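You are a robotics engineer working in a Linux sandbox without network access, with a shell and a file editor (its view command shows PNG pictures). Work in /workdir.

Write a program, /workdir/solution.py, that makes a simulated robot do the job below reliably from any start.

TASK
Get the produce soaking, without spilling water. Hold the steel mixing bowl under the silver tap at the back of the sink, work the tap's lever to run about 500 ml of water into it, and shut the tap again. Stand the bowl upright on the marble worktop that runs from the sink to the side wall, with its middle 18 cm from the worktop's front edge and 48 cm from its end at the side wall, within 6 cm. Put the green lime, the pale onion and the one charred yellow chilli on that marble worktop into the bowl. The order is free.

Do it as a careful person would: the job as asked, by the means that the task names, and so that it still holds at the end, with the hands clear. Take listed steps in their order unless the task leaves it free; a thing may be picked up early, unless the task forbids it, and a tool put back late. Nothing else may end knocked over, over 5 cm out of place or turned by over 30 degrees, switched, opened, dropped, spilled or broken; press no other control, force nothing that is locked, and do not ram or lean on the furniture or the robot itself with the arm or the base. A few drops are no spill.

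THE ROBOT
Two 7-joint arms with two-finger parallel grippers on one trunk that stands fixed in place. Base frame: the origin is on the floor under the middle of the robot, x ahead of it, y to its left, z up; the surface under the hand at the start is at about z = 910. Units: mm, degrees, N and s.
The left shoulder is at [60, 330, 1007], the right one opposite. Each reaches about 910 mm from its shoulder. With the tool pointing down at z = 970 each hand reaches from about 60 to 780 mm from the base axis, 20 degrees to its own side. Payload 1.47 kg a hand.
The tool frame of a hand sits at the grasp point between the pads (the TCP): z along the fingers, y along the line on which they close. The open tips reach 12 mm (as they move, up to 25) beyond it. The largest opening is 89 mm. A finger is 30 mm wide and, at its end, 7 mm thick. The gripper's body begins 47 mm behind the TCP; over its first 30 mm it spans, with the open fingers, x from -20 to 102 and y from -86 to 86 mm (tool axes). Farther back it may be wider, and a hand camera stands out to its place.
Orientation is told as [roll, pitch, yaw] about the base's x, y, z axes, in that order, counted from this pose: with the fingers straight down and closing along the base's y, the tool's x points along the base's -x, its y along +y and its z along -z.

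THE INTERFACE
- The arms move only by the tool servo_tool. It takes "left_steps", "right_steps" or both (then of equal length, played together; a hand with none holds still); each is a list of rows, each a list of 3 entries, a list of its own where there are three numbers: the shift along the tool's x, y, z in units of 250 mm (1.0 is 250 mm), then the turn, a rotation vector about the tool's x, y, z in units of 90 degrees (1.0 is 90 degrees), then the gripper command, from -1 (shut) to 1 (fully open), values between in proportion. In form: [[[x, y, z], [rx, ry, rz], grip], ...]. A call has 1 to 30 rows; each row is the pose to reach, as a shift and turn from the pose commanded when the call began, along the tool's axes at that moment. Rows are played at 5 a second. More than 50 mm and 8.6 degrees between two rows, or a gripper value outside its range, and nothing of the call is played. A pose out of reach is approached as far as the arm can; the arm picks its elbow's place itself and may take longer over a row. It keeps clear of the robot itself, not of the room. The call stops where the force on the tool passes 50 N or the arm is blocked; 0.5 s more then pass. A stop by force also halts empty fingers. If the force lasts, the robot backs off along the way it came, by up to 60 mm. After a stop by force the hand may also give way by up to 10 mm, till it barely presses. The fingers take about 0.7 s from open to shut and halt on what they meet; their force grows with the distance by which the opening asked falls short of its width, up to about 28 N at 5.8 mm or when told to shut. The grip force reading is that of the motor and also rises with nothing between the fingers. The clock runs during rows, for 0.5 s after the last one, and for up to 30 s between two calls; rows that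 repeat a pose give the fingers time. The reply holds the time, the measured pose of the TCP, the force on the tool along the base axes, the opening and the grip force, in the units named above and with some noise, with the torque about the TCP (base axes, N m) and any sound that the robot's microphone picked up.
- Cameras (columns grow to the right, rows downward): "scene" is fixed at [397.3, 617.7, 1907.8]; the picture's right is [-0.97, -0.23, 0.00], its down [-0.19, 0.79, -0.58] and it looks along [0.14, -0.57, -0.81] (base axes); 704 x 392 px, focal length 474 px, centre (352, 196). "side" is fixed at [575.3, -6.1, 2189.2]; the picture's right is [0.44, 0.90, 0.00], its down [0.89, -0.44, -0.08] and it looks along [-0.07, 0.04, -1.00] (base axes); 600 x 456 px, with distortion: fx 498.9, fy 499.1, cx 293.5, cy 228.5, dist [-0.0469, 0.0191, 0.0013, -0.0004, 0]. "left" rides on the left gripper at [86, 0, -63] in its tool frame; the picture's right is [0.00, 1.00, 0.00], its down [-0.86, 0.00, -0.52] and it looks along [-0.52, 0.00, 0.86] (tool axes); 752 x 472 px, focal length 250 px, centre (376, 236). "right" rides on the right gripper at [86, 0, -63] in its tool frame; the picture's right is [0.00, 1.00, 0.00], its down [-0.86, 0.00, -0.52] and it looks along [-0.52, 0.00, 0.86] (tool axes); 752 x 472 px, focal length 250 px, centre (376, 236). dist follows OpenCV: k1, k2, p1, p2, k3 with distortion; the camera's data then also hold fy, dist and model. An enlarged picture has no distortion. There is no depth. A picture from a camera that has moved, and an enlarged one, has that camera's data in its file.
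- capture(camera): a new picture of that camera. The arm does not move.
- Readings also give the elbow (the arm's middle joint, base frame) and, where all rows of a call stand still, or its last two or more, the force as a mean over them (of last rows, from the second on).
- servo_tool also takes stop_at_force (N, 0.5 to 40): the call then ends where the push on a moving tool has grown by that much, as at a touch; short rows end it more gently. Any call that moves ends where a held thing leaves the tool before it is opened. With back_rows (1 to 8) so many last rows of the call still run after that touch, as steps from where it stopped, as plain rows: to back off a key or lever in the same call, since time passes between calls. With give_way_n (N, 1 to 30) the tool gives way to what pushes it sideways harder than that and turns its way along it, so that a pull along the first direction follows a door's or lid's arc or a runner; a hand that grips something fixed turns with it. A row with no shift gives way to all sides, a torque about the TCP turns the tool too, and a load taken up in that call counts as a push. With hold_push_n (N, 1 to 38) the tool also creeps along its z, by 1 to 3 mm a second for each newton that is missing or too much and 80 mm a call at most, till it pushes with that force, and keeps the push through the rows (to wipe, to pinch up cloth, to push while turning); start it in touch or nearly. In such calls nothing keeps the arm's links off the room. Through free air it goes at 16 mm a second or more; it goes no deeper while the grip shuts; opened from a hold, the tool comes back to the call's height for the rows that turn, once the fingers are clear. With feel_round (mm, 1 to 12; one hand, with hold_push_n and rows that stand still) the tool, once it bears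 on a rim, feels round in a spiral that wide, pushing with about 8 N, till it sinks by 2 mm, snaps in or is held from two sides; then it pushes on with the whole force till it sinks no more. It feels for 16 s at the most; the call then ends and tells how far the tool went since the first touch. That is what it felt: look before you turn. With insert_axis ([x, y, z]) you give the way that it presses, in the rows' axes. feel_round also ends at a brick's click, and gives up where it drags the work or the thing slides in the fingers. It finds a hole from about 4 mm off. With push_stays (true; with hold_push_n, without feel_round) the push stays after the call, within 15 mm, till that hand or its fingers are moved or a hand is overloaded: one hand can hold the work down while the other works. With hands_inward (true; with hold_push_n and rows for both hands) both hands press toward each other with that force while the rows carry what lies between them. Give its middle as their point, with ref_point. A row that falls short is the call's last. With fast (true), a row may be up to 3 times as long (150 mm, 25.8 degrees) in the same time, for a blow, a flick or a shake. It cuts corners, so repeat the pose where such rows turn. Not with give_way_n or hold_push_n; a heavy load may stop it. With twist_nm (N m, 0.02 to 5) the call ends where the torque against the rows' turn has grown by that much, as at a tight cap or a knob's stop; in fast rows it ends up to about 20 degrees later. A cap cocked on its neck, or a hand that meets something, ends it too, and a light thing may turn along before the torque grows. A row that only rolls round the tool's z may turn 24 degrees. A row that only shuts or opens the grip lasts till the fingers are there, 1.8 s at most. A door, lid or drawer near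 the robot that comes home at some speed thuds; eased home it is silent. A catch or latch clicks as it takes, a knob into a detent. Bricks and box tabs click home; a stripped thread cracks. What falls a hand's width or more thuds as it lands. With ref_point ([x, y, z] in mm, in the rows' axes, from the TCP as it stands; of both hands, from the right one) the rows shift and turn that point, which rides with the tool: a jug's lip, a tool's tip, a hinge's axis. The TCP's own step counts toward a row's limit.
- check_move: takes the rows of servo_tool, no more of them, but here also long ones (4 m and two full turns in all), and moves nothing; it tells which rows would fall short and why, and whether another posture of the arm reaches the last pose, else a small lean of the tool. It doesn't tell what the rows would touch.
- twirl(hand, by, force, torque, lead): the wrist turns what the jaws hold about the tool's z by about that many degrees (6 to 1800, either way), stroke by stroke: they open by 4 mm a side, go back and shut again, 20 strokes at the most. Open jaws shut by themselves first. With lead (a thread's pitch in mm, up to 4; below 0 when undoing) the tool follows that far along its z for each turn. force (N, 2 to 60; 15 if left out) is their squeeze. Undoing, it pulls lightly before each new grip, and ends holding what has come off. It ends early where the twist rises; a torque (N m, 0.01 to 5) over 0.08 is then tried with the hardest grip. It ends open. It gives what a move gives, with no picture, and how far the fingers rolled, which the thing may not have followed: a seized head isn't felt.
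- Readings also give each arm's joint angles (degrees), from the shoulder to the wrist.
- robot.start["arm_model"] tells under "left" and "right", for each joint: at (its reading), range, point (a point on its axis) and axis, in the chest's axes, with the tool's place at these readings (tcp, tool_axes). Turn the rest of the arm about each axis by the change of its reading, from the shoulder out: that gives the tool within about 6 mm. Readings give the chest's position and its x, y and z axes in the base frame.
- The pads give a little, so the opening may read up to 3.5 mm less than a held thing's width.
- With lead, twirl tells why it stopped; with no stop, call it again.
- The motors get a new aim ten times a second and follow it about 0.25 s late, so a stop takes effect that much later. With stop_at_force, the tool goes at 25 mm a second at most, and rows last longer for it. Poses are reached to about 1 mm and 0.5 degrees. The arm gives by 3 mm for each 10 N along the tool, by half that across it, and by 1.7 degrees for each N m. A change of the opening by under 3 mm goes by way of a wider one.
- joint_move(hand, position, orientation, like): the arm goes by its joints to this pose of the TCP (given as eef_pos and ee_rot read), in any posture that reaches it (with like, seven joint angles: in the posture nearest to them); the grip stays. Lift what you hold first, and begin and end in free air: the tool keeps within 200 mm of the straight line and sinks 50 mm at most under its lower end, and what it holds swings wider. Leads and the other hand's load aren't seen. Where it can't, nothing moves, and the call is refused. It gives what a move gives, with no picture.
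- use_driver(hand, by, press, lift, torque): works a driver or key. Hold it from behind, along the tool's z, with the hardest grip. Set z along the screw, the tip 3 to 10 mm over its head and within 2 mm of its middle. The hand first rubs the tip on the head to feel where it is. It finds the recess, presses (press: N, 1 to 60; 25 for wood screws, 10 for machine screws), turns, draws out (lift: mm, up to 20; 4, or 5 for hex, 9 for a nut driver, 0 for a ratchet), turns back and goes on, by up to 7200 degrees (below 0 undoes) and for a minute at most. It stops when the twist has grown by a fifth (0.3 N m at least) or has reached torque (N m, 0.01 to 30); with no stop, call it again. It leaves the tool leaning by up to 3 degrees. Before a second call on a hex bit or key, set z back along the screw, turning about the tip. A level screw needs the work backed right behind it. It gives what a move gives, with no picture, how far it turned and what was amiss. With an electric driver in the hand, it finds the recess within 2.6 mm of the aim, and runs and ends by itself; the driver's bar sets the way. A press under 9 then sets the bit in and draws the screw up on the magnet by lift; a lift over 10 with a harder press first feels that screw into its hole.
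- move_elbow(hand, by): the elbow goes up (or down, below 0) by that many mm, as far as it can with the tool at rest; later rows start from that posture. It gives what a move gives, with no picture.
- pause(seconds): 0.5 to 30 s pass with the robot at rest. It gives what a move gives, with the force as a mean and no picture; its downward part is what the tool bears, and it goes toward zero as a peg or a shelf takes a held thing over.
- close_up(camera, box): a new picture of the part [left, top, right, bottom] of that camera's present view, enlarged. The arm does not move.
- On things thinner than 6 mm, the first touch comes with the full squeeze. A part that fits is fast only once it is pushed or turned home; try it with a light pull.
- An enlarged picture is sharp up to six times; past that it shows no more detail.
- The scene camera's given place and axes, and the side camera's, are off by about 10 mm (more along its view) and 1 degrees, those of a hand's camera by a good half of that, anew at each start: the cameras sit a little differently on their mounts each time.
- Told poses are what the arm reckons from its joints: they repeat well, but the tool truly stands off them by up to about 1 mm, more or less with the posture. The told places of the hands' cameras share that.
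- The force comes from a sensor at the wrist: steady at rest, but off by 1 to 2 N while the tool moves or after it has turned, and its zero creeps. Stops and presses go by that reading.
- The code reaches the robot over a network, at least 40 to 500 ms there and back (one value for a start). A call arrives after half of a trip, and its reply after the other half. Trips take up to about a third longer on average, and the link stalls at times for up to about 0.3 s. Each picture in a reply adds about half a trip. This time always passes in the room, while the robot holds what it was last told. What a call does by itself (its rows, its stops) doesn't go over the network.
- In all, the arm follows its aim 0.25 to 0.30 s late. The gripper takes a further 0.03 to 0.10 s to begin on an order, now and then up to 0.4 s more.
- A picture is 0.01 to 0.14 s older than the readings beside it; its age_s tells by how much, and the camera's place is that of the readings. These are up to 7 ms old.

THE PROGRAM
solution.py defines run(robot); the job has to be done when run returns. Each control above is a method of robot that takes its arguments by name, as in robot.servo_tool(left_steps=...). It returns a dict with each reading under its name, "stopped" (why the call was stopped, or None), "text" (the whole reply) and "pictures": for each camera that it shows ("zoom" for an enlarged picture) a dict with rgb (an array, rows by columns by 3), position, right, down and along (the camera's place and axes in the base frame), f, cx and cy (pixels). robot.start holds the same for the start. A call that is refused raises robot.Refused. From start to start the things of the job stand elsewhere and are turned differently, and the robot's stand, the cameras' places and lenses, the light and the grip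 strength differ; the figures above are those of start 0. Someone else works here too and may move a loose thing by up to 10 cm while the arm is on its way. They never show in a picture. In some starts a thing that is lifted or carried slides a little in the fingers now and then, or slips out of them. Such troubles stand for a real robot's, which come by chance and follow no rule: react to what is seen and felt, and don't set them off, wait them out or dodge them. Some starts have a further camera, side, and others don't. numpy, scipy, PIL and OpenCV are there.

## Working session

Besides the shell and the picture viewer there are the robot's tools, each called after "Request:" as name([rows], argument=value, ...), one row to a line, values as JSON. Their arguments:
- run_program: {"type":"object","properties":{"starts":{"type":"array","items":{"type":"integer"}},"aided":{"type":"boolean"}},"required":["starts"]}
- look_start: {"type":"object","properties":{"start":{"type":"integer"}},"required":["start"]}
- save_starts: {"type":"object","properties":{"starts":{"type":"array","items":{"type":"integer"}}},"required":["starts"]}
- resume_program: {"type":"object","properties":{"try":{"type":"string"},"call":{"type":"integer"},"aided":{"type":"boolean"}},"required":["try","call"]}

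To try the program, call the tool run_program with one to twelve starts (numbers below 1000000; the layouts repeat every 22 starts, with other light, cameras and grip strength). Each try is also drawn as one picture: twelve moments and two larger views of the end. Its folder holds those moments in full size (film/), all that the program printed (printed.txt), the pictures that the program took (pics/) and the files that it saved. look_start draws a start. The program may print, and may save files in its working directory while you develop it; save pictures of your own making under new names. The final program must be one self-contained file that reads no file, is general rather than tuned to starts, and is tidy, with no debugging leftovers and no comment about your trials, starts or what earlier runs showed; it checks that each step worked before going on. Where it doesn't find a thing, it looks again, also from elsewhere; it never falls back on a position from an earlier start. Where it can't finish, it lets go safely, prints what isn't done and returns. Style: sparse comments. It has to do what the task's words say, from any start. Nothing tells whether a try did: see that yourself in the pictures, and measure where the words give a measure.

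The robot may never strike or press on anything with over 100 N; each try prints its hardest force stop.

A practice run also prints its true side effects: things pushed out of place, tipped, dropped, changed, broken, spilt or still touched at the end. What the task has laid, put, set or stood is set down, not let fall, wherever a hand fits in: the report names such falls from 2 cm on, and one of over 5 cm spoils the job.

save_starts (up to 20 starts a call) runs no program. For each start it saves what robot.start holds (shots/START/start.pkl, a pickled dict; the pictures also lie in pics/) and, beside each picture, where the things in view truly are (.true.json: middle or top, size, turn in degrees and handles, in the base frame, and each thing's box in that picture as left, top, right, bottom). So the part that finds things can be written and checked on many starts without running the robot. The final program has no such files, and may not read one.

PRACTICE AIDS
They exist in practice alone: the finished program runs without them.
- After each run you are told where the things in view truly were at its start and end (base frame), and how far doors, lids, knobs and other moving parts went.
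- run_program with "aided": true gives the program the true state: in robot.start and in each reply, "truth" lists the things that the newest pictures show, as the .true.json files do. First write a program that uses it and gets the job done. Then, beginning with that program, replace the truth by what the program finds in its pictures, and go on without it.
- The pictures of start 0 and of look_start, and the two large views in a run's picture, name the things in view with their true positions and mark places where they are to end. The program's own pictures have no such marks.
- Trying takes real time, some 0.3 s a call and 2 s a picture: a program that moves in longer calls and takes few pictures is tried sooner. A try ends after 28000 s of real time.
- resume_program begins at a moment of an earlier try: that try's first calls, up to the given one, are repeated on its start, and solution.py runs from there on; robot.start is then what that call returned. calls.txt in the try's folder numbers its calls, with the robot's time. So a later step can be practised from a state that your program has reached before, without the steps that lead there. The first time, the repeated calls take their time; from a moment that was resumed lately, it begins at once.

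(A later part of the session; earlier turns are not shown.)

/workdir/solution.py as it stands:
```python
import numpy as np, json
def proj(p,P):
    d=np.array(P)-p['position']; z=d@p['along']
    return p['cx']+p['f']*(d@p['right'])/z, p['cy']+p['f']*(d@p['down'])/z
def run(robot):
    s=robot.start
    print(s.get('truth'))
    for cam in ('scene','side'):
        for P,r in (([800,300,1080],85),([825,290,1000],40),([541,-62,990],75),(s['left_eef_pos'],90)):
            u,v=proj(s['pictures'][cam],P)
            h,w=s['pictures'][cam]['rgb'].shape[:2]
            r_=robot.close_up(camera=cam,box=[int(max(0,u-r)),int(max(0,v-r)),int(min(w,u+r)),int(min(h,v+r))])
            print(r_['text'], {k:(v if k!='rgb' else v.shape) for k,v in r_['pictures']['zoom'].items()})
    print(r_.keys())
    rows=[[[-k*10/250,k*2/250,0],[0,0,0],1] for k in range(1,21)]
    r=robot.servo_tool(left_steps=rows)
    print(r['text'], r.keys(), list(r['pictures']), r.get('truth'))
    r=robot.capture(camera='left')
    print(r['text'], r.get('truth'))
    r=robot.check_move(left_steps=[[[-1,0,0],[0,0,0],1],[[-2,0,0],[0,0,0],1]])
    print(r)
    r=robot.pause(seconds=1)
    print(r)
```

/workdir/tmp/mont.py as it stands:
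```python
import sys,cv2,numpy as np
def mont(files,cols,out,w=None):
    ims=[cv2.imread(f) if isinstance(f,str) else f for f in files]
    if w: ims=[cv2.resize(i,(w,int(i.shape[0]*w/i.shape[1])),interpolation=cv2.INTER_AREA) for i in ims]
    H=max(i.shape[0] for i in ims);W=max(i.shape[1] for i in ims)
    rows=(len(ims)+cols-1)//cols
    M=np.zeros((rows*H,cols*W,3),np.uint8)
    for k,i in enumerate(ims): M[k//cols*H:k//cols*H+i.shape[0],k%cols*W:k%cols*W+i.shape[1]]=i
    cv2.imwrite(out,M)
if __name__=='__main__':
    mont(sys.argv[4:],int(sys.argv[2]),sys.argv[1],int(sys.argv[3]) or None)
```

```bash
cd /workdir; ls -R runs/003_start0; cat runs/003_start0/calls.txt; cut -c1-900 runs/003_start0/printed.txt | head -90
```

```text
runs/003_start0:
calls.txt
film
film.png
pics
printed.txt
solution.py

runs/003_start0/film:
00_0s.png
01_0s.png
02_0s.png
03_7s.png
04_7s.png
05_7s.png
06_7s.png
07_7s.png
08_7s.png
09_9s.png
10_9s.png
11_9s.png

runs/003_start0/pics:
000_left.json
000_left.png
000_right.json
000_right.png
000_scene.json
000_scene.png
000_side.json
000_side.png
001_zoom.json
001_zoom.png
002_zoom.json
002_zoom.png
003_zoom.json
003_zoom.png
004_zoom.json
004_zoom.png
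005_zoom.json
005_zoom.png
006_zoom.json
006_zoom.png
007_zoom.json
007_zoom.png
008_zoom.json
008_zoom.png
011_left.json
011_left.png
1 0.2 s close_up
2 0.5 s close_up
3 0.8 s close_up
4 1.1 s close_up
5 1.4 s close_up
6 1.8 s close_up
7 2.1 s close_up
8 2.4 s close_up
9 6.8 s servo_tool
10 7.0 s capture
11 7.4 s check_move
12 9.1 s pause
[{'name': 'steel mixing bowl', 'centre': [541.0, -62.0, 972.0], 'size': [260.0, 256.0, 125.0], 'yaw': 8.0, 'tilt': 0, 'foot_top_z': [910.0, 1035.0]}, {'name': 'sink unit worktop', 'top': [585.0, -270.0, 910.0], 'size': [577.0, 596.0], 'yaw': -90.0}, {'name': 'roasted chilli', 'centre': [355.0, -305.0, 920.0], 'size': [88.0, 33.0, 21.0], 'yaw': 103.0, 'tilt': 6, 'foot_top_z': [907.0, 933.0]}, {'name': 'lime', 'centre': [686.0, -413.0, 934.0], 'corners': [[704.0, -392.0, 936.0], [671.0, -390.0, 929.0], [668.0, -434.0, 931.0], [698.0, -437.0, 930.0]], 'top_z': 957.0}, {'name': 'onion', 'centre': [708.0, -298.0, 949.0], 'size': [74.0, 74.0, 78.0], 'yaw': 102.0, 'tilt': 0, 'foot_top_z': [910.0, 988.0]}]
2.31 times; it has an f, cx and cy of its own {'position': array([ 397.3,  617.7, 1907.8]), 'right': array([-0.9728, -0.2318,  0.    ]), 'down': array([-0.1883,  0.7901, -0.5833]), 'along': array([ 0.1352, -0.5674, -0.8122]), 'f': 1093.0, 'cx': 737.1, 'cy': 9.2, 'age_s': 0.057, 'rgb': (392, 704, 3)}
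4.90 times; it has an f, cx and cy of its own {'position': array([ 397.3,  617.7, 1907.8]), 'right': array([-0.9728, -0.2318,  0.    ]), 'down': array([-0.1883,  0.7901, -0.5833]), 'along': array([ 0.1352, -0.5674, -0.8122]), 'f': 2322.5, 'cx': 1160.5, 'cy': -249.9, 'age_s': 0.1, 'rgb': (392, 704, 3)}
2.61 times; it has an f, cx and cy of its own {'position': array([ 397.3,  617.7, 1907.8]), 'right': array([-0.9728, -0.2318,  0.    ]), 'down': array([-0.1883,  0.7901, -0.5833]), 'along': array([ 0.1352, -0.5674, -0.8122]), 'f': 1238.7, 'cx': 333.7, 'cy': 227.4, 'age_s': 0.087, 'rgb': (392, 704, 3)}
2.18 times; it has an f, cx and cy of its own {'position': array([ 397.3,  617.7, 1907.8]), 'right': array([-0.9728, -0.2318,  0.    ]), 'down': array([-0.1883,  0.7901, -0.5833]), 'along': array([ 0.1352, -0.5674, -0.8122]), 'f': 1032.2, 'cx': 88.5, 'cy': 257.0, 'age_s': 0.084, 'rgb': (392, 704, 3)}
2.63 times; it has an f, cx and cy of its own {'position': array([ 575.3,   -6.1, 2189.2]), 'right': array([0.4429, 0.8966, 0.    ]), 'down': array([ 0.8936, -0.4414, -0.0814]), 'along': array([-0.073 ,  0.036 , -0.9967]), 'f': 1311.9, 'cx': -151.0, 'cy': 39.0, 'age_s': 0.052, 'rgb': (453, 600, 3)}
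5.60 times; it has an f, cx and cy of its own {'position': array([ 575.3,   -6.1, 2189.2]), 'right': array([0.4429, 0.8966, 0.    ]), 'down': array([ 0.8936, -0.4414, -0.0814]), 'along': array([-0.073 ,  0.036 , -0.9967]), 'f': 2795.3, 'cx': -594.5, 'cy': -221.8, 'age_s': 0.039, 'rgb': (453, 600, 3)}
3.01 times; it has an f, cx and cy of its own {'position': array([ 575.3,   -6.1, 2189.2]), 'right': array([0.4429, 0.8966, 0.    ]), 'down': array([ 0.8936, -0.4414, -0.0814]), 'along': array([-0.073 ,  0.036 , -0.9967]), 'f': 1503.0, 'cx': 383.0, 'cy': 113.3, 'age_s': 0.046, 'rgb': (453, 600, 3)}
2.49 times; it has an f, cx and cy of its own {'position': array([ 575.3,   -6.1, 2189.2]), 'right': array([0.4429, 0.8966, 0.    ]), 'down': array([ 0.8936, -0.4414, -0.0814]), 'along': array([-0.073 ,  0.036 , -0.9967]), 'f': 1242.8, 'cx': 369.1, 'cy': 484.3, 'age_s': 0.033, 'rgb': (453, 600, 3)}
dict_keys(['stopped', 'text', '2.49 times; it has an f, cx and cy of its own', 'truth', 'pictures'])
time: 6.8
left_eef_pos: [482.3, 101.8, 1268.0]
left_ee_rot: [0.0, 0.0, 0.0]
left_contact_force: [0.0, 0.2, 0.5]
left_wrist_torque: [-0.05, -0.01, 0.01]
left_opening: 88.8
left_finger_force: 0.0
left_joint angles: [28.7, 29.2, -1.2, 21.3, 0.8, 129.4, -151.8]
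left_elbow: [225.9, 240.0, 1237.0]
left hand out of reach, approached as far as the arm can: row 18 (row 18: the arm is stretched; short by 11.0 mm and 0.0 degrees)
right_eef_pos: [340.6, -193.8, 1269.8]
right_ee_rot: [-0.1, 0.0, -0.1]
right_contact_force: [0.0, -0.3, -0.1]
right_wrist_torque: [0.04, 0.01, 0.0]
right_opening: 88.8
right_finger_force: 0.1
right_joint angles: [71.9, -22.4, -28.7, 82.7, -11.8, 116.7, -140.3]
right_elbow: [62.9, -403.0, 1294.7]
left joints allow a turn about the tool's z of: [20.0, -330.0]
chest position: [0.1, 0.1, 1007.0]
chest axes: [[1.0, 0.0, 0.0], [0.0, 1.0, 0.0], [0.0, 0.0, 1.0]] dict_keys(['stopped', 'text', 'time', 'left_eef_pos', 'left_ee_rot', 'left_contact_force', 'left_wrist_torque', 'left_opening', 'left_finger_force', 'left_joint angles', 'left_elbow', 'left hand out of reach, approached as far as the arm can', 'right_eef_pos', 'right_ee_rot', 'right_contact_force', 'right_wrist_torque', 'right_opening', 'right_finger_force', 'right_joint angles', 'right_elbow', "left joints allow a turn about the tool's z of", 'chest position', 'chest axes', 'truth', 'pictures']) [] [{'name': 'steel mixing bowl', 'centre': [541.0, -62.0, 972.0], 'size': [260.0, 256.0, 125.0], 'yaw': 8.0, 'tilt': 0, 'foot_top_z': [910.0, 1035.0]}, {'name': 'sink unit worktop', 'top': [585.0, -270.0, 910.0], 'size': [577.0, 596.0], 'yaw': -90.0}, {'name': 'roasted chilli', 'centre': [355.0, -305.0, 920.0], 'size': [88.0, 33.0,
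taken [{'name': 'steel mixing bowl', 'centre': [541.0, -62.0, 972.0], 'size': [260.0, 256.0, 125.0], 'yaw': 8.0, 'tilt': 0, 'foot_top_z': [910.0, 1035.0]}, {'name': 'sink unit worktop', 'top': [585.0, -270.0, 910.0], 'size': [577.0, 596.0], 'yaw': -90.0}, {'name': 'roasted chilli', 'centre': [355.0, -305.0, 920.0], 'size': [88.0, 33.0, 21.0], 'yaw': 103.0, 'tilt': 6, 'foot_top_z': [907.0, 933.0]}, {'name': 'lime', 'centre': [686.0, -413.0, 934.0], 'corners': [[704.0, -392.0, 936.0], [671.0, -390.0, 929.0], [668.0, -434.0, 931.0], [698.0, -437.0, 930.0]], 'top_z': 957.0}, {'name': 'onion', 'centre': [708.0, -298.0, 949.0], 'size': [74.0, 74.0, 78.0], 'yaw': 102.0, 'tilt': 0, 'foot_top_z': [910.0, 988.0]}, {'name': 'tap spout', 'centre': [747.0, 318.0, 1182.0], 'handles': [[635.0, 318.0, 1146.0]], 'moves': 'turns', 'axis': [0.0, 0.0, 1.0], 'pivot': [825.0, 318.0, 1002.0], 'now': 0.0, 'shut
{'stopped': None, 'text': 'left hand would fall short: row 1, 2 (row 1: the arm is stretched; short by 248.0 mm and 0.0 degrees; no clear posture reaches the last pose from here)', 'left hand would fall short': 'row 1, 2 (row 1: the arm is stretched; short by 248.0 mm and 0.0 degrees; no clear posture reaches the last pose from here)', 'truth': [{'name': 'steel mixing bowl', 'centre': [541.0, -62.0, 972.0], 'size': [260.0, 256.0, 125.0], 'yaw': 8.0, 'tilt': 0, 'foot_top_z': [910.0, 1035.0]}, {'name': 'sink unit worktop', 'top': [585.0, -270.0, 910.0], 'size': [577.0, 596.0], 'yaw': -90.0}, {'name': 'roasted chilli', 'centre': [355.0, -305.0, 920.0], 'size': [88.0, 33.0, 21.0], 'yaw': 103.0, 'tilt': 6, 'foot_top_z': [907.0, 933.0]}, {'name': 'lime', 'centre': [686.0, -413.0, 934.0], 'corners': [[704.0, -392.0, 936.0], [671.0, -390.0, 929.0], [668.0, -434.0, 931.0], [698.0, -437.0, 930.0]]
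{'stopped': None, 'text': 'time: 9.1\nleft_eef_pos: [482.1, 101.8, 1267.8]\nleft_ee_rot: [0.0, 0.0, 0.0]\nleft_contact_force: [-0.1, 0.4, 0.1]\nleft_mean force: [-0.1, 0.23, 0.25]\nleft_wrist_torque: [-0.06, -0.02, 0.0]\nleft_opening: 88.8\nleft_finger_force: 0.1\nleft_joint angles: [28.8, 29.2, -1.2, 21.4, 0.8, 129.4, -151.8]\nleft_elbow: [225.9, 240.0, 1237.0]\nright_eef_pos: [340.6, -193.7, 1269.8]\nright_ee_rot: [-0.1, 0.1, -0.1]\nright_contact_force: [0.0, -0.1, 0.0]\nright_mean force: [-0.03, -0.13, -0.02]\nright_wrist_torque: [0.01, 0.0, 0.0]\nright_opening: 88.8\nright_finger_force: 0.1\nright_joint angles: [71.9, -22.3, -28.7, 82.7, -11.8, 116.7, -140.3]\nright_elbow: [62.9, -402.9, 1296.0]\nchest position: [0.1, 0.1, 1007.0]\nchest axes: [[1.0, 0.0, 0.0], [0.0, 1.0, 0.0], [0.0, 0.0, 1.0]]', 'time': 9.1, 'left_eef_pos': [482.1, 101.8, 1267.8], 'left_ee_rot': [0.0, 0.0, 0.0], 'le
```

View /workdir/runs/003_start0/film.png

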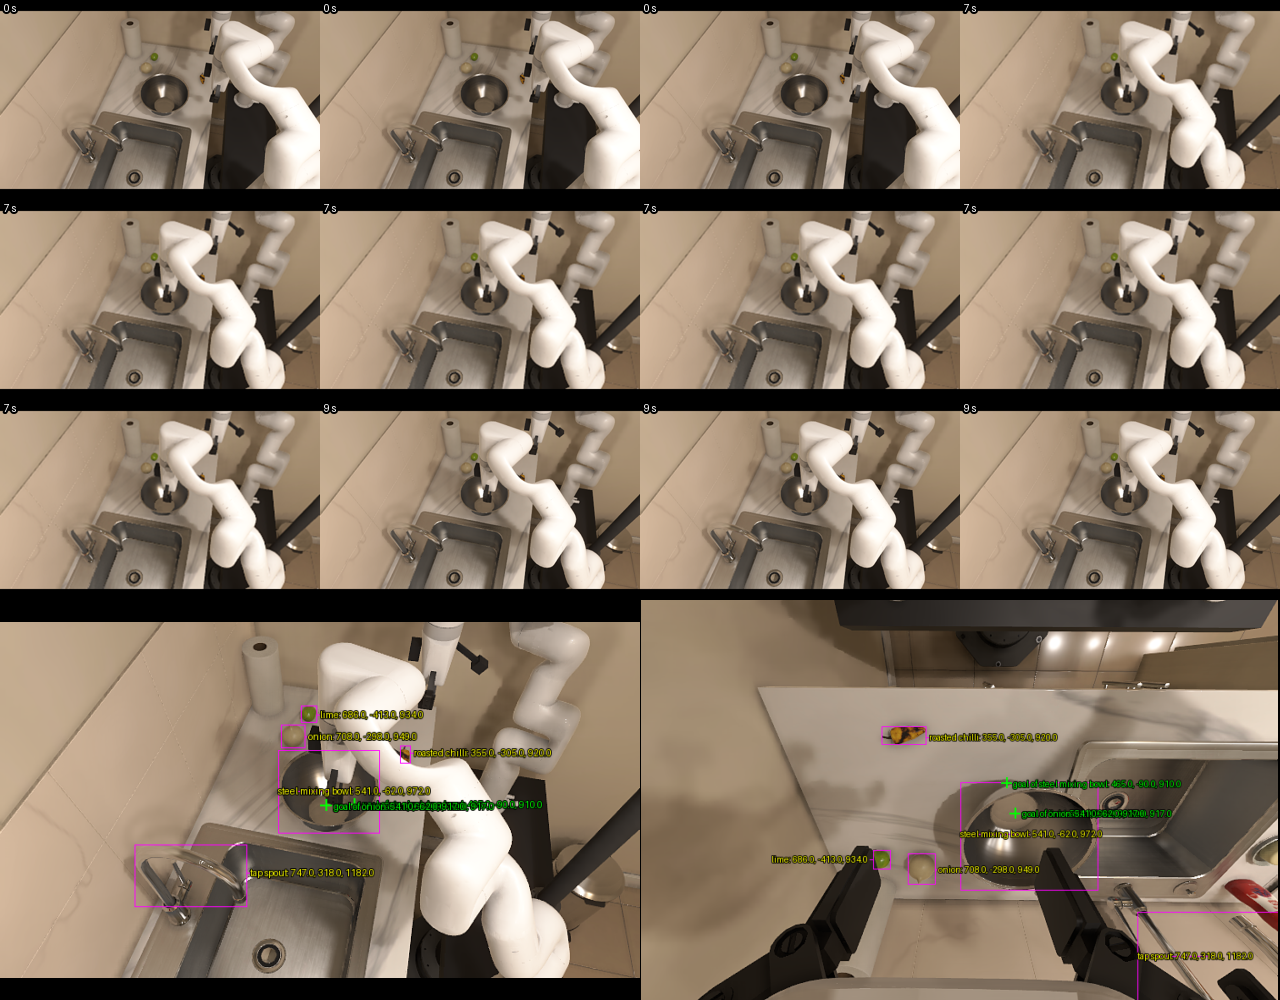

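```bash
cd /workdir; python3 tmp/mont.py tmp/m1.png 2 0 runs/003_start0/pics/00{1,2,3,4,5,6}_zoom.png
```

```text
(no output)
```

View /workdir/tmp/m1.png

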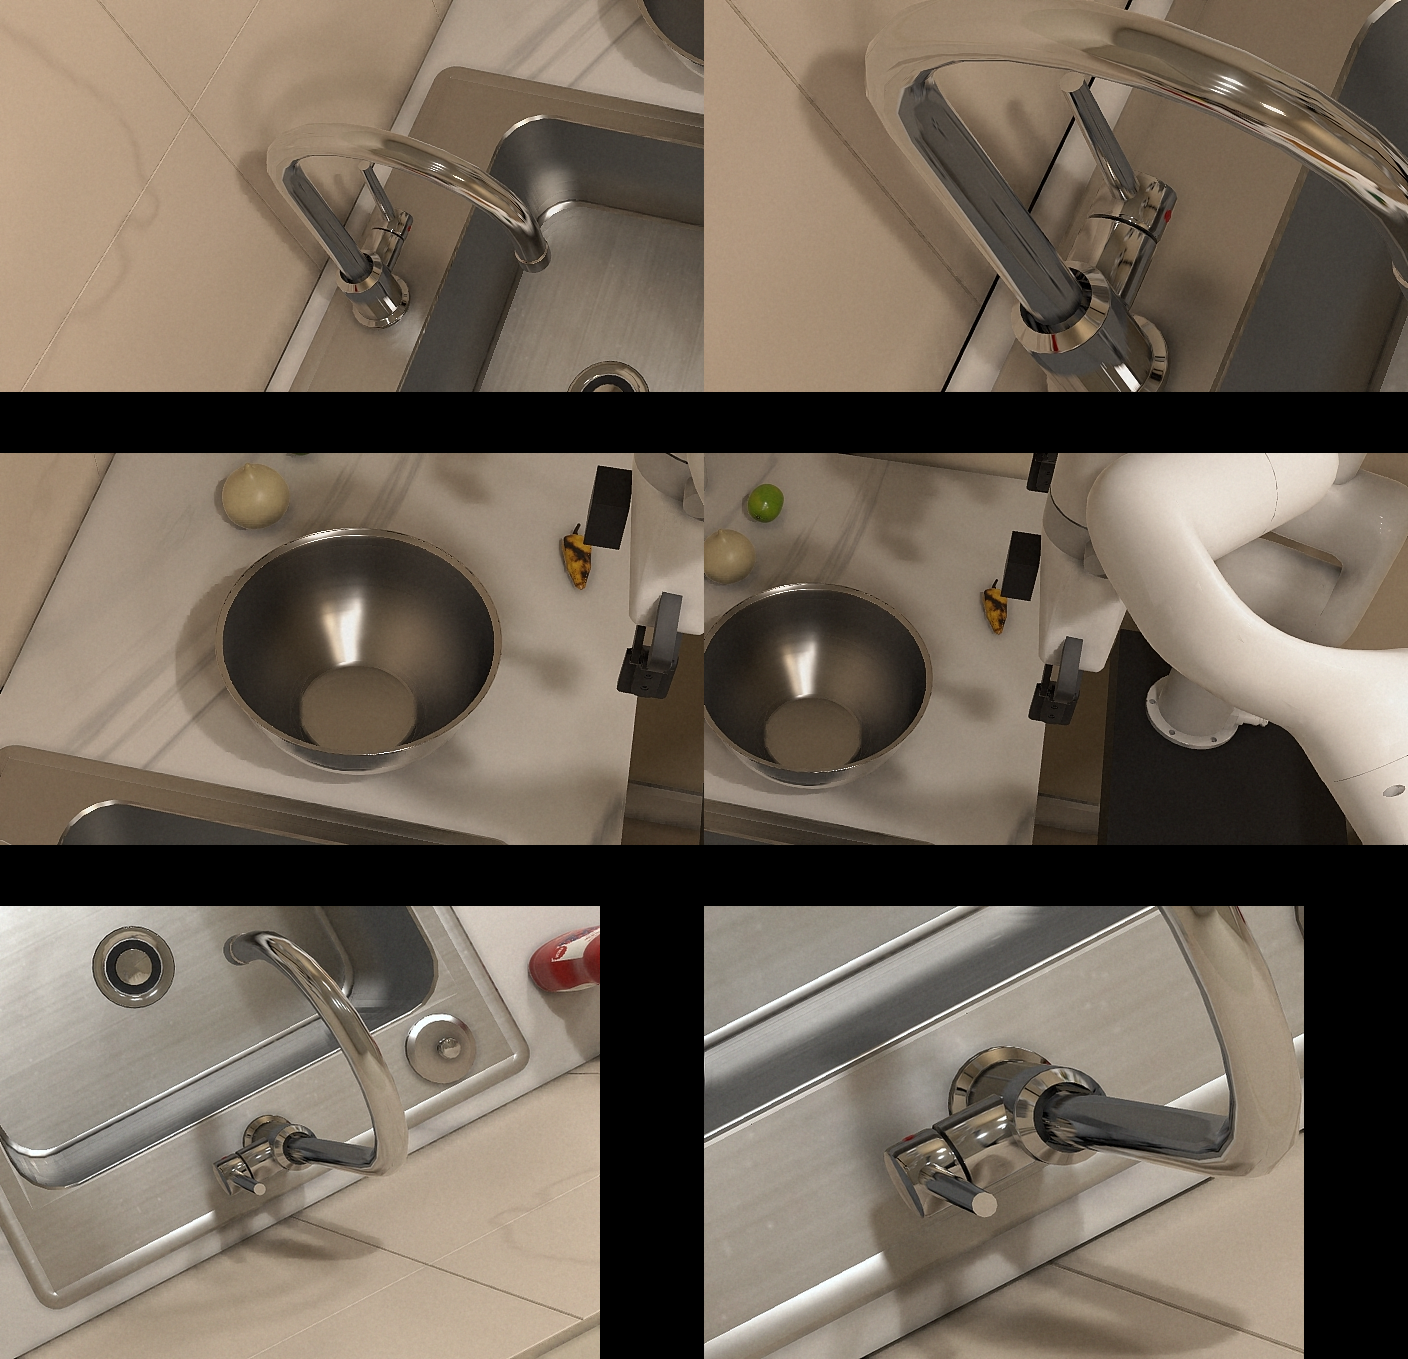

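```bash
cd /workdir; mkdir -p dev; cat > dev/lib.py <<'E'
import numpy as np, pickle
from scipy.spatial.transform import Rotation as Rot
DOWN=np.diag([-1.,1.,-1.])
np.set_printoptions(precision=2,suppress=True,linewidth=200)
def unit(v):
    v=np.asarray(v,float); return v/np.linalg.norm(v)
def rpy2R(r): return Rot.from_euler('xyz',r,degrees=True).as_matrix()@DOWN
def R2rpy(R): return Rot.from_matrix(R@DOWN).as_euler('xyz',degrees=True)
def rot(axis,deg): return Rot.from_rotvec(unit(axis)*np.radians(deg)).as_matrix()
def frame(z,x):
    z=unit(z); x=unit(np.asarray(x,float)-z*(z@np.asarray(x,float))); return np.column_stack([x,np.cross(z,x),z])
def aim(yaw,pitch,roll=0):
    """tool z: heading yaw, pitch below horizontal; roll 0 = camera above/ahead"""
    z=rot([0,0,1],yaw)@rot([0,1,0],pitch)@[1,0,0]
    x=rot([0,0,1],yaw)@rot([0,1,0],pitch)@[0,0,1]
    return frame(z,x)@rot([0,0,1],roll)
def proj(p,P):
    d=np.array(P,float)-p['position']; z=d@p['along']
    return np.stack([p['cx']+p['f']*(d@p['right'])/z, p['cy']+p['f']*(d@p['down'])/z],-1)
def ray(p,uv):
    uv=np.asarray(uv,float)
    return np.asarray(p['along'])+((uv[...,0:1]-p['cx'])*np.asarray(p['right'])+(uv[...,1:2]-p['cy'])*np.asarray(p['down']))/p['f']
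class Kin:
    def __init__(s,m,chest=(0,0,1007)):
        s.at=np.array(m['at']); s.rng=np.array(m['range']); s.pt=np.array(m['point'])+chest
        s.ax=np.array([unit(a) for a in m['axis']]); s.tcp=np.array(m['tcp'])+chest; s.R=np.array(m['tool_axes']).T
        s.K=[np.array([[0,-a[2],a[1]],[a[2],0,-a[0]],[-a[1],a[0],0]]) for a in s.ax]
        s.K2=[k@k for k in s.K]
    def fk(s,q):
        R=np.eye(3); t=np.zeros(3); P=[];A=[]
        for i,d in enumerate(np.radians(np.asarray(q)-s.at)):
            P.append(R@s.pt[i]+t); A.append(R@s.ax[i])
            r=np.eye(3)+np.sin(d)*s.K[i]+(1-np.cos(d))*s.K2[i]
            t=t+R@(s.pt[i]-r@s.pt[i]); R=R@r
        return R@s.tcp+t,R@s.R,np.array(P),np.array(A)
    def ik(s,p,R,q0,it=60,margin=2):
        q=np.array(q0,float)
        for _ in range(it):
            t,r,P,A=s.fk(q)
            e=np.r_[(p-t)/300,Rot.from_matrix(R@r.T).as_rotvec()]
            if np.linalg.norm(e)<5e-4: break
            J=np.vstack([np.cross(A,t-P).T/300,A.T])
            dq=np.degrees(J.T@np.linalg.solve(J@J.T+1e-3*np.eye(6),e))
            dq*=min(1,20/np.abs(dq).max())
            q=np.clip(q+dq,s.rng[:,0]+margin,s.rng[:,1]-margin)
        return q,np.linalg.norm(e[:3])*300,np.degrees(np.linalg.norm(e[3:]))
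class Arm:
    def __init__(s,robot,name):
        s.robot=robot; s.name=name; s.last=robot.start; s.sync(robot.start)
        s.grip=1. if robot.start[name+'_opening']>80 else (-1. if robot.start[name+'_finger_force']>5 else robot.start[name+'_opening']/44.4-1)
    def sync(s,r):
        s.p=np.array(r[s.name+'_eef_pos']); s.R=rpy2R(r[s.name+'_ee_rot'])
    def show(s,r,tag=''):
        n=s.name
        print(tag,n[0],'t',r['time'],'p',r[n+'_eef_pos'],'r',r[n+'_ee_rot'],'F',r.get(n+'_mean force',r[n+'_contact_force']),'T',r[n+'_wrist_torque'],'o',r[n+'_opening'],r[n+'_finger_force'],'q',r[n+'_joint angles'],r['stopped'] or '',
          [l for l in r['text'].split('\n') if not l.startswith(('left_','right_','chest','time')) and 'joints allow' not in l])
    def path(s,poses,grip=None,**kw):
        if grip is not None: s.grip=grip
        for i in range(0,len(poses),30):
            ch=poses[i:i+30]
            rows=[[list(s.R.T@(p-s.p)/250),list(Rot.from_matrix(s.R.T@R).as_rotvec(degrees=True)/90),float(s.grip)] for p,R in ch]
            r=s.robot.servo_tool(**{s.name+'_steps':rows},**kw); s.last=r
            if r['stopped'] or 'out of reach' in r['text']:
                s.sync(r); break
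            s.p,s.R=ch[-1]
        s.show(r)
        return r
    def move(s,p=None,R=None,grip=None,v=30,w=7,hold=0,**kw):
        p=s.p if p is None else np.array(p,float); R=s.R if R is None else R
        rv=Rot.from_matrix(s.R.T@R).as_rotvec()
        n=int(max(1,np.ceil(np.linalg.norm(p-s.p)/v),np.ceil(np.degrees(np.linalg.norm(rv))/w)))
        poses=[(s.p+(p-s.p)*k/n,s.R@Rot.from_rotvec(rv*k/n).as_matrix()) for k in range(1,n+1)]
        return s.path(poses+poses[-1:]*hold,grip,**kw)
    def jmove(s,p,R,like=None):
        kw={} if like is None else {'like':[float(a) for a in like]}
        r=s.robot.joint_move(hand=s.name,position=[float(a) for a in p],orientation=[float(a) for a in R2rpy(R)],**kw)
        s.last=r; s.sync(r); s.show(r,'J'); return r
    def pic(s):
        r=s.robot.capture(camera=s.name); s.truth=r.get('truth'); return r['pictures'][s.name]
def zoom(robot,cam,pic,P,r):
    u,v=proj(pic,P); h,w=pic['rgb'].shape[:2]
    return robot.close_up(camera=cam,box=[int(max(0,u-r)),int(max(0,v-r)),int(min(w,u+r)),int(min(h,v+r))])
def G(mm): return mm/44.4-1
E
cat > dev/k.py <<'E'
from lib import *
st=pickle.load(open('/workdir/shots/0/start.pkl','rb'))
KL=Kin(st['arm_model']['left']);KR=Kin(st['arm_model']['right'])
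if __name__=='__main__':
    print(KL.fk([28.8, 29.2, -1.2, 21.4, 0.8, 129.4, -151.8])[:2])
    for K in (KL,KR):
        print(*K.fk(np.zeros(7)),sep='\n')
    for s in range(0,40,4):
        s_=pickle.load(open(f'/workdir/shots/{s}/start.pkl','rb'))
        print(s_['left_joint angles'],s_['right_joint angles'])
E
cd dev; python3 k.py
```

```text
(array([ 482.2 ,  101.15, 1267.58]), array([[-1.,  0., -0.],
       [ 0.,  1., -0.],
       [ 0., -0., -1.]]))
[ -40.94  329.88 1889.35]
[[-1.  0.  0.]
 [-0. -1. -0.]
 [ 0. -0.  1.]]
[[  60.    330.   1007.  ]
 [  60.    330.   1007.  ]
 [  59.99  329.96 1300.  ]
 [ 112.53  330.02 1299.99]
 [  35.02  329.99 1642.49]
 [  35.02  329.99 1642.49]
 [ -40.98  329.98 1739.55]]
[[ 0.  0. -1.]
 [-0.  1.  0.]
 [-0. -0. -1.]
 [-0.  1. -0.]
 [-0. -0. -1.]
 [ 0.  1. -0.]
 [-0.  0. -1.]]
[ -40.98 -330.07 1889.22]
[[-1. -0.  0.]
 [ 0. -1. -0.]
 [ 0. -0.  1.]]
[[  60.   -330.   1007.  ]
 [  60.   -330.   1007.  ]
 [  59.95 -330.   1299.97]
 [ 112.48 -329.94 1299.97]
 [  34.94 -330.   1642.46]
 [  34.94 -330.   1642.46]
 [ -41.02 -329.99 1739.42]]
[[ 0.  0.  1.]
 [ 0.  1.  0.]
 [-0. -0.  1.]
 [ 0.  1.  0.]
 [-0. -0.  1.]
 [ 0.  1.  0.]
 [ 0. -0.  1.]]
[39.2, -8.5, 5.7, 74.1, 0.9, 114.4, -134.8] [71.9, -22.3, -28.7, 82.7, -11.8, 116.7, -140.3]
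[35.2, -9.4, 0.1, 83.5, 0.0, 105.9, -144.8] [71.4, -18.3, -29.4, 81.1, -9.7, 114.6, -140.8]
[45.4, 18.6, -13.2, 48.9, 4.5, 112.9, -145.3] [55.7, -26.5, -10.3, 80.9, -5.7, 125.2, -136.7]
[35.3, -9.8, -0.2, 83.9, 0.0, 105.9, -145.0] [46.4, -18.0, -3.8, 81.4, -1.3, 116.6, -137.8]
[32.4, -7.8, 3.4, 81.8, 0.5, 105.9, -144.2] [48.6, -17.2, -6.1, 75.5, -2.1, 121.8, -138.3]
[36.8, -10.9, 3.7, 68.4, 0.8, 122.6, -139.1] [43.5, -14.9, -1.9, 74.5, -0.6, 120.3, -138.6]
[41.6, -12.4, 4.2, 86.4, 0.9, 105.9, -134.1] [54.5, -23.5, -9.7, 82.5, -4.5, 120.7, -136.7]
[40.0, -10.1, 4.1, 75.6, 0.8, 114.5, -135.6] [50.6, -21.2, -7.8, 77.7, -3.3, 123.2, -138.3]
[44.9, -7.5, 0.2, 69.4, 0.0, 118.1, -134.9] [66.4, -33.8, -24.0, 99.3, -14.0, 111.5, -139.2]
[37.7, 23.4, 10.4, 24.3, -5.5, 132.6, -136.6] [70.3, -34.8, -25.7, 99.2, -15.5, 112.2, -137.1]
```

```bash
cd /workdir; cat > dev/e1.py <<'E'
def run(robot):
    L=Arm(robot,'left'); Rr=Arm(robot,'right')
    L.move([380,200,1250],aim(0,90,180))
    L.move([420,200,1250],aim(0,80,90))
    L.move([480,200,1200],aim(0,50,0))
    lev=[825,260,1030]
    for p,R in (([560,230,1080],aim(0,5,0)),([720,200,1060],aim(20,5,0)),([770,130,1100],aim(50,15,0)),([720,250,1010],aim(0,-10,0))):
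        L.move(p,R)
        pic=L.pic(); print([t for t in L.truth if 'tap' in t['name'] or 'sink' in t['name']])
        r=zoom(robot,'left',pic,lev,90); print([t for t in r['truth'] if 'tap' in t['name']])
        robot.capture(camera='side')
    robot.capture(camera='scene')
E
cat dev/lib.py dev/e1.py > solution.py
```

```text
(no output)
```

Request:
run_program(starts=[0], aided=true)

```text
start 0: the program ran to its end; ended at 22 s after 20 calls; force stops 0; side effects: none; picture: runs/004_start0/film.png
truly, at the start (base frame, mm): steel mixing bowl middle [541.0, -62.0, 972.0], turned 8.0 degrees; sink unit worktop top [585.0, -270.0, 910.0], turned -90.0 degrees; roasted chilli middle [355.0, -305.0, 920.0], turned 103.0 degrees; lime middle [686.0, -413.0, 934.0]; onion middle [708.0, -298.0, 949.0], turned 102.0 degrees
truly, at the end (base frame, mm): steel mixing bowl middle [559.0, -106.0, 972.0], turned 3.0 degrees; sink unit worktop top [585.0, -270.0, 910.0], turned -90.0 degrees; roasted chilli middle [355.0, -305.0, 920.0], turned 103.0 degrees; lime middle [686.0, -413.0, 934.0]; onion middle [708.0, -298.0, 949.0], turned 102.0 degrees; tap lever middle [825.0, 258.0, 982.0], turned to 0.0 degrees (shut 0.0, open 40.0); tap spout middle [747.0, 318.0, 1182.0], turned to 0.0 degrees (shut 0.0, open 60.0); plug middle [819.0, 508.0, 926.0], turned -90.0 degrees; dish soap middle [800.0, 660.0, 1022.0], turned -90.0 degrees; dish soap block middle [650.0, 655.0, 928.0], turned -90.0 degrees; soap dish middle [650.0, 655.0, 918.0], turned -90.0 degrees
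truly, parts that move: tap spout turns from 0 (shut) to 60 (open) degrees: 0 at the start, 0 to 0 on the way, 0 at the end; tap lever turns from 0 (shut) to 40 (open) degrees: 0 at the start, 0 to 0 on the way, 0 at the end
s', 'axis': [0.0, -1.0, 0.0], 'pivot': [825.0, 272.0, 962.0], 'now': 0.0, 'shut_open': [0.0, 40.0]}, {'name': 'tap spout', 'centre': [747.0, 318.0, 1182.0], 'handles': [[635.0, 318.0, 1146.0]], 'moves': 'turns', 'axis': [0.0, 0.0, 1.0], 'pivot': [825.0, 318.0, 1002.0], 'now': 0.0, 'shut_open': [0.0, 60.0]}]
 l t 16.8 p [769.7, 130.2, 1100.0] r [-0.4, 74.9, -130.1] F [-0.9, 0.6, -0.1] T [0.0, -0.06, -0.17] o 88.8 0.0 q [-116.7, -83.9, 76.7, 57.2, 27.9, 62.7, 64.4]  []
[{'name': 'sink unit worktop', 'top': [585.0, -270.0, 910.0], 'size': [577.0, 596.0], 'yaw': -90.0}, {'name': 'tap lever', 'centre': [825.0, 258.0, 982.0], 'handles': [[825.0, 253.0, 1048.0]], 'moves': 'turns', 'axis': [0.0, -1.0, 0.0], 'pivot': [825.0, 272.0, 962.0], 'now': 0.0, 'shut_open': [0.0, 40.0]}, {'name': 'tap spout', 'centre': [747.0, 318.0, 1182.0], 'handles': [[635.0, 318.0, 1146.0]], 'moves': 'turns', 'axis': [0.0, 0.0, 1.0], 'pivot': [825.0, 318.0, 1002.0], 'now': 0.0, 'shut_open': [0.0, 60.0]}]
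[{'name': 'tap lever', 'centre': [825.0, 258.0, 982.0], 'handles': [[825.0, 253.0, 1048.0]], 'moves': 'turns', 'axis': [0.0, -1.0, 0.0], 'pivot': [825.0, 272.0, 962.0], 'now': 0.0, 'shut_open': [0.0, 40.0]}, {'name': 'tap spout', 'centre': [747.0, 318.0, 1182.0], 'handles': [[635.0, 318.0, 1146.0]], 'moves': 'turns', 'axis': [0.0, 0.0, 1.0], 'pivot': [825.0, 318.0, 1002.0], 'now': 0.0, 'shut_open': [0.0, 60.0]}]
 l t 20.9 p [720.8, 249.0, 1010.8] r [-179.7, 80.2, 0.2] F [-0.6, 0.7, 0.1] T [0.03, 0.02, -0.12] o 88.8 0.0 q [-120.5, -70.8, 114.0, 119.2, 22.0, -65.2, 50.6]  []
[{'name': 'sink unit worktop', 'top': [585.0, -270.0, 910.0], 'size': [577.0, 596.0], 'yaw': -90.0}, {'name': 'tap lever', 'centre': [825.0, 258.0, 982.0], 'handles': [[825.0, 253.0, 1048.0]], 'moves': 'turns', 'axis': [0.0, -1.0, 0.0], 'pivot': [825.0, 272.0, 962.0], 'now': 0.0, 'shut_open': [0.0, 40.0]}, {'name': 'tap spout', 'centre': [747.0, 318.0, 1182.0], 'handles': [[635.0, 318.0, 1146.0]], 'moves': 'turns', 'axis': [0.0, 0.0, 1.0], 'pivot': [825.0, 318.0, 1002.0], 'now': 0.0, 'shut_open': [0.0, 60.0]}]
[{'name': 'tap lever', 'centre': [825.0, 258.0, 982.0], 'handles': [[825.0, 253.0, 1048.0]], 'moves': 'turns', 'axis': [0.0, -1.0, 0.0], 'pivot': [825.0, 272.0, 962.0], 'now': 0.0, 'shut_open': [0.0, 40.0]}, {'name': 'tap spout', 'centre': [747.0, 318.0, 1182.0], 'handles': [[635.0, 318.0, 1146.0]], 'moves': 'turns', 'axis': [0.0, 0.0, 1.0], 'pivot': [825.0, 318.0, 1002.0], 'now': 0.0, 'shut_open': [0.0, 60.0]}]
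```

```bash
cd /workdir; grep '^ l' runs/004_start0/printed.txt; ls runs/004_start0/pics | grep png | tr '\n' ' '; python3 tmp/mont.py tmp/m1.png 3 640 $(ls runs/004_start0/pics/*.png | tail -n +5 | head -12)
```

```text
 l t 1.9 p [379.5, 199.8, 1249.9] r [0.0, 0.1, -0.1] F [-0.6, -0.1, 0.5] T [0.01, -0.08, 0.0] o 88.8 0.0 q [32.1, -14.9, -7.4, 84.2, -2.0, 110.7, -155.8]  []
 l t 5.2 p [420.1, 199.5, 1249.2] r [-9.9, -0.3, 90.1] F [-0.5, 0.1, 0.1] T [0.0, -0.09, -0.01] o 88.8 0.0 q [19.0, -16.7, 2.6, 89.0, -3.2, 98.5, -69.1]  []
 l t 8.9 p [479.8, 200.5, 1200.2] r [0.0, 40.0, -179.9] F [-0.3, 0.2, -0.1] T [-0.01, -0.07, -0.03] o 88.8 0.0 q [-3.0, -35.5, 18.5, 125.4, 0.4, 49.7, 16.0]  []
 l t 11.2 p [560.2, 231.0, 1080.2] r [-1.0, 85.1, 179.1] F [-0.3, 0.9, -0.1] T [0.01, -0.03, -0.13] o 88.8 0.0 q [-69.1, -31.6, 81.5, 157.0, 8.7, -52.1, 26.8]  []
 l t 14.1 p [719.5, 200.4, 1059.9] r [-1.9, 85.0, -162.0] F [-0.3, 0.4, 0.4] T [0.0, 0.01, -0.09] o 88.8 0.2 q [-96.1, -69.2, 99.5, 117.0, 38.0, -15.3, 35.1]  []
 l t 16.8 p [769.7, 130.2, 1100.0] r [-0.4, 74.9, -130.1] F [-0.9, 0.6, -0.1] T [0.0, -0.06, -0.17] o 88.8 0.0 q [-116.7, -83.9, 76.7, 57.2, 27.9, 62.7, 64.4]  []
 l t 20.9 p [720.8, 249.0, 1010.8] r [-179.7, 80.2, 0.2] F [-0.6, 0.7, 0.1] T [0.03, 0.02, -0.12] o 88.8 0.0 q [-120.5, -70.8, 114.0, 119.2, 22.0, -65.2, 50.6]  []
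000_left.png 000_right.png 000_scene.png 000_side.png 007_left.png 008_zoom.png 009_side.png 011_left.png 012_zoom.png 013_side.png 016_left.png 017_zoom.png 018_side.png 020_left.png 021_zoom.png 022_side.png 023_scene.png 
```

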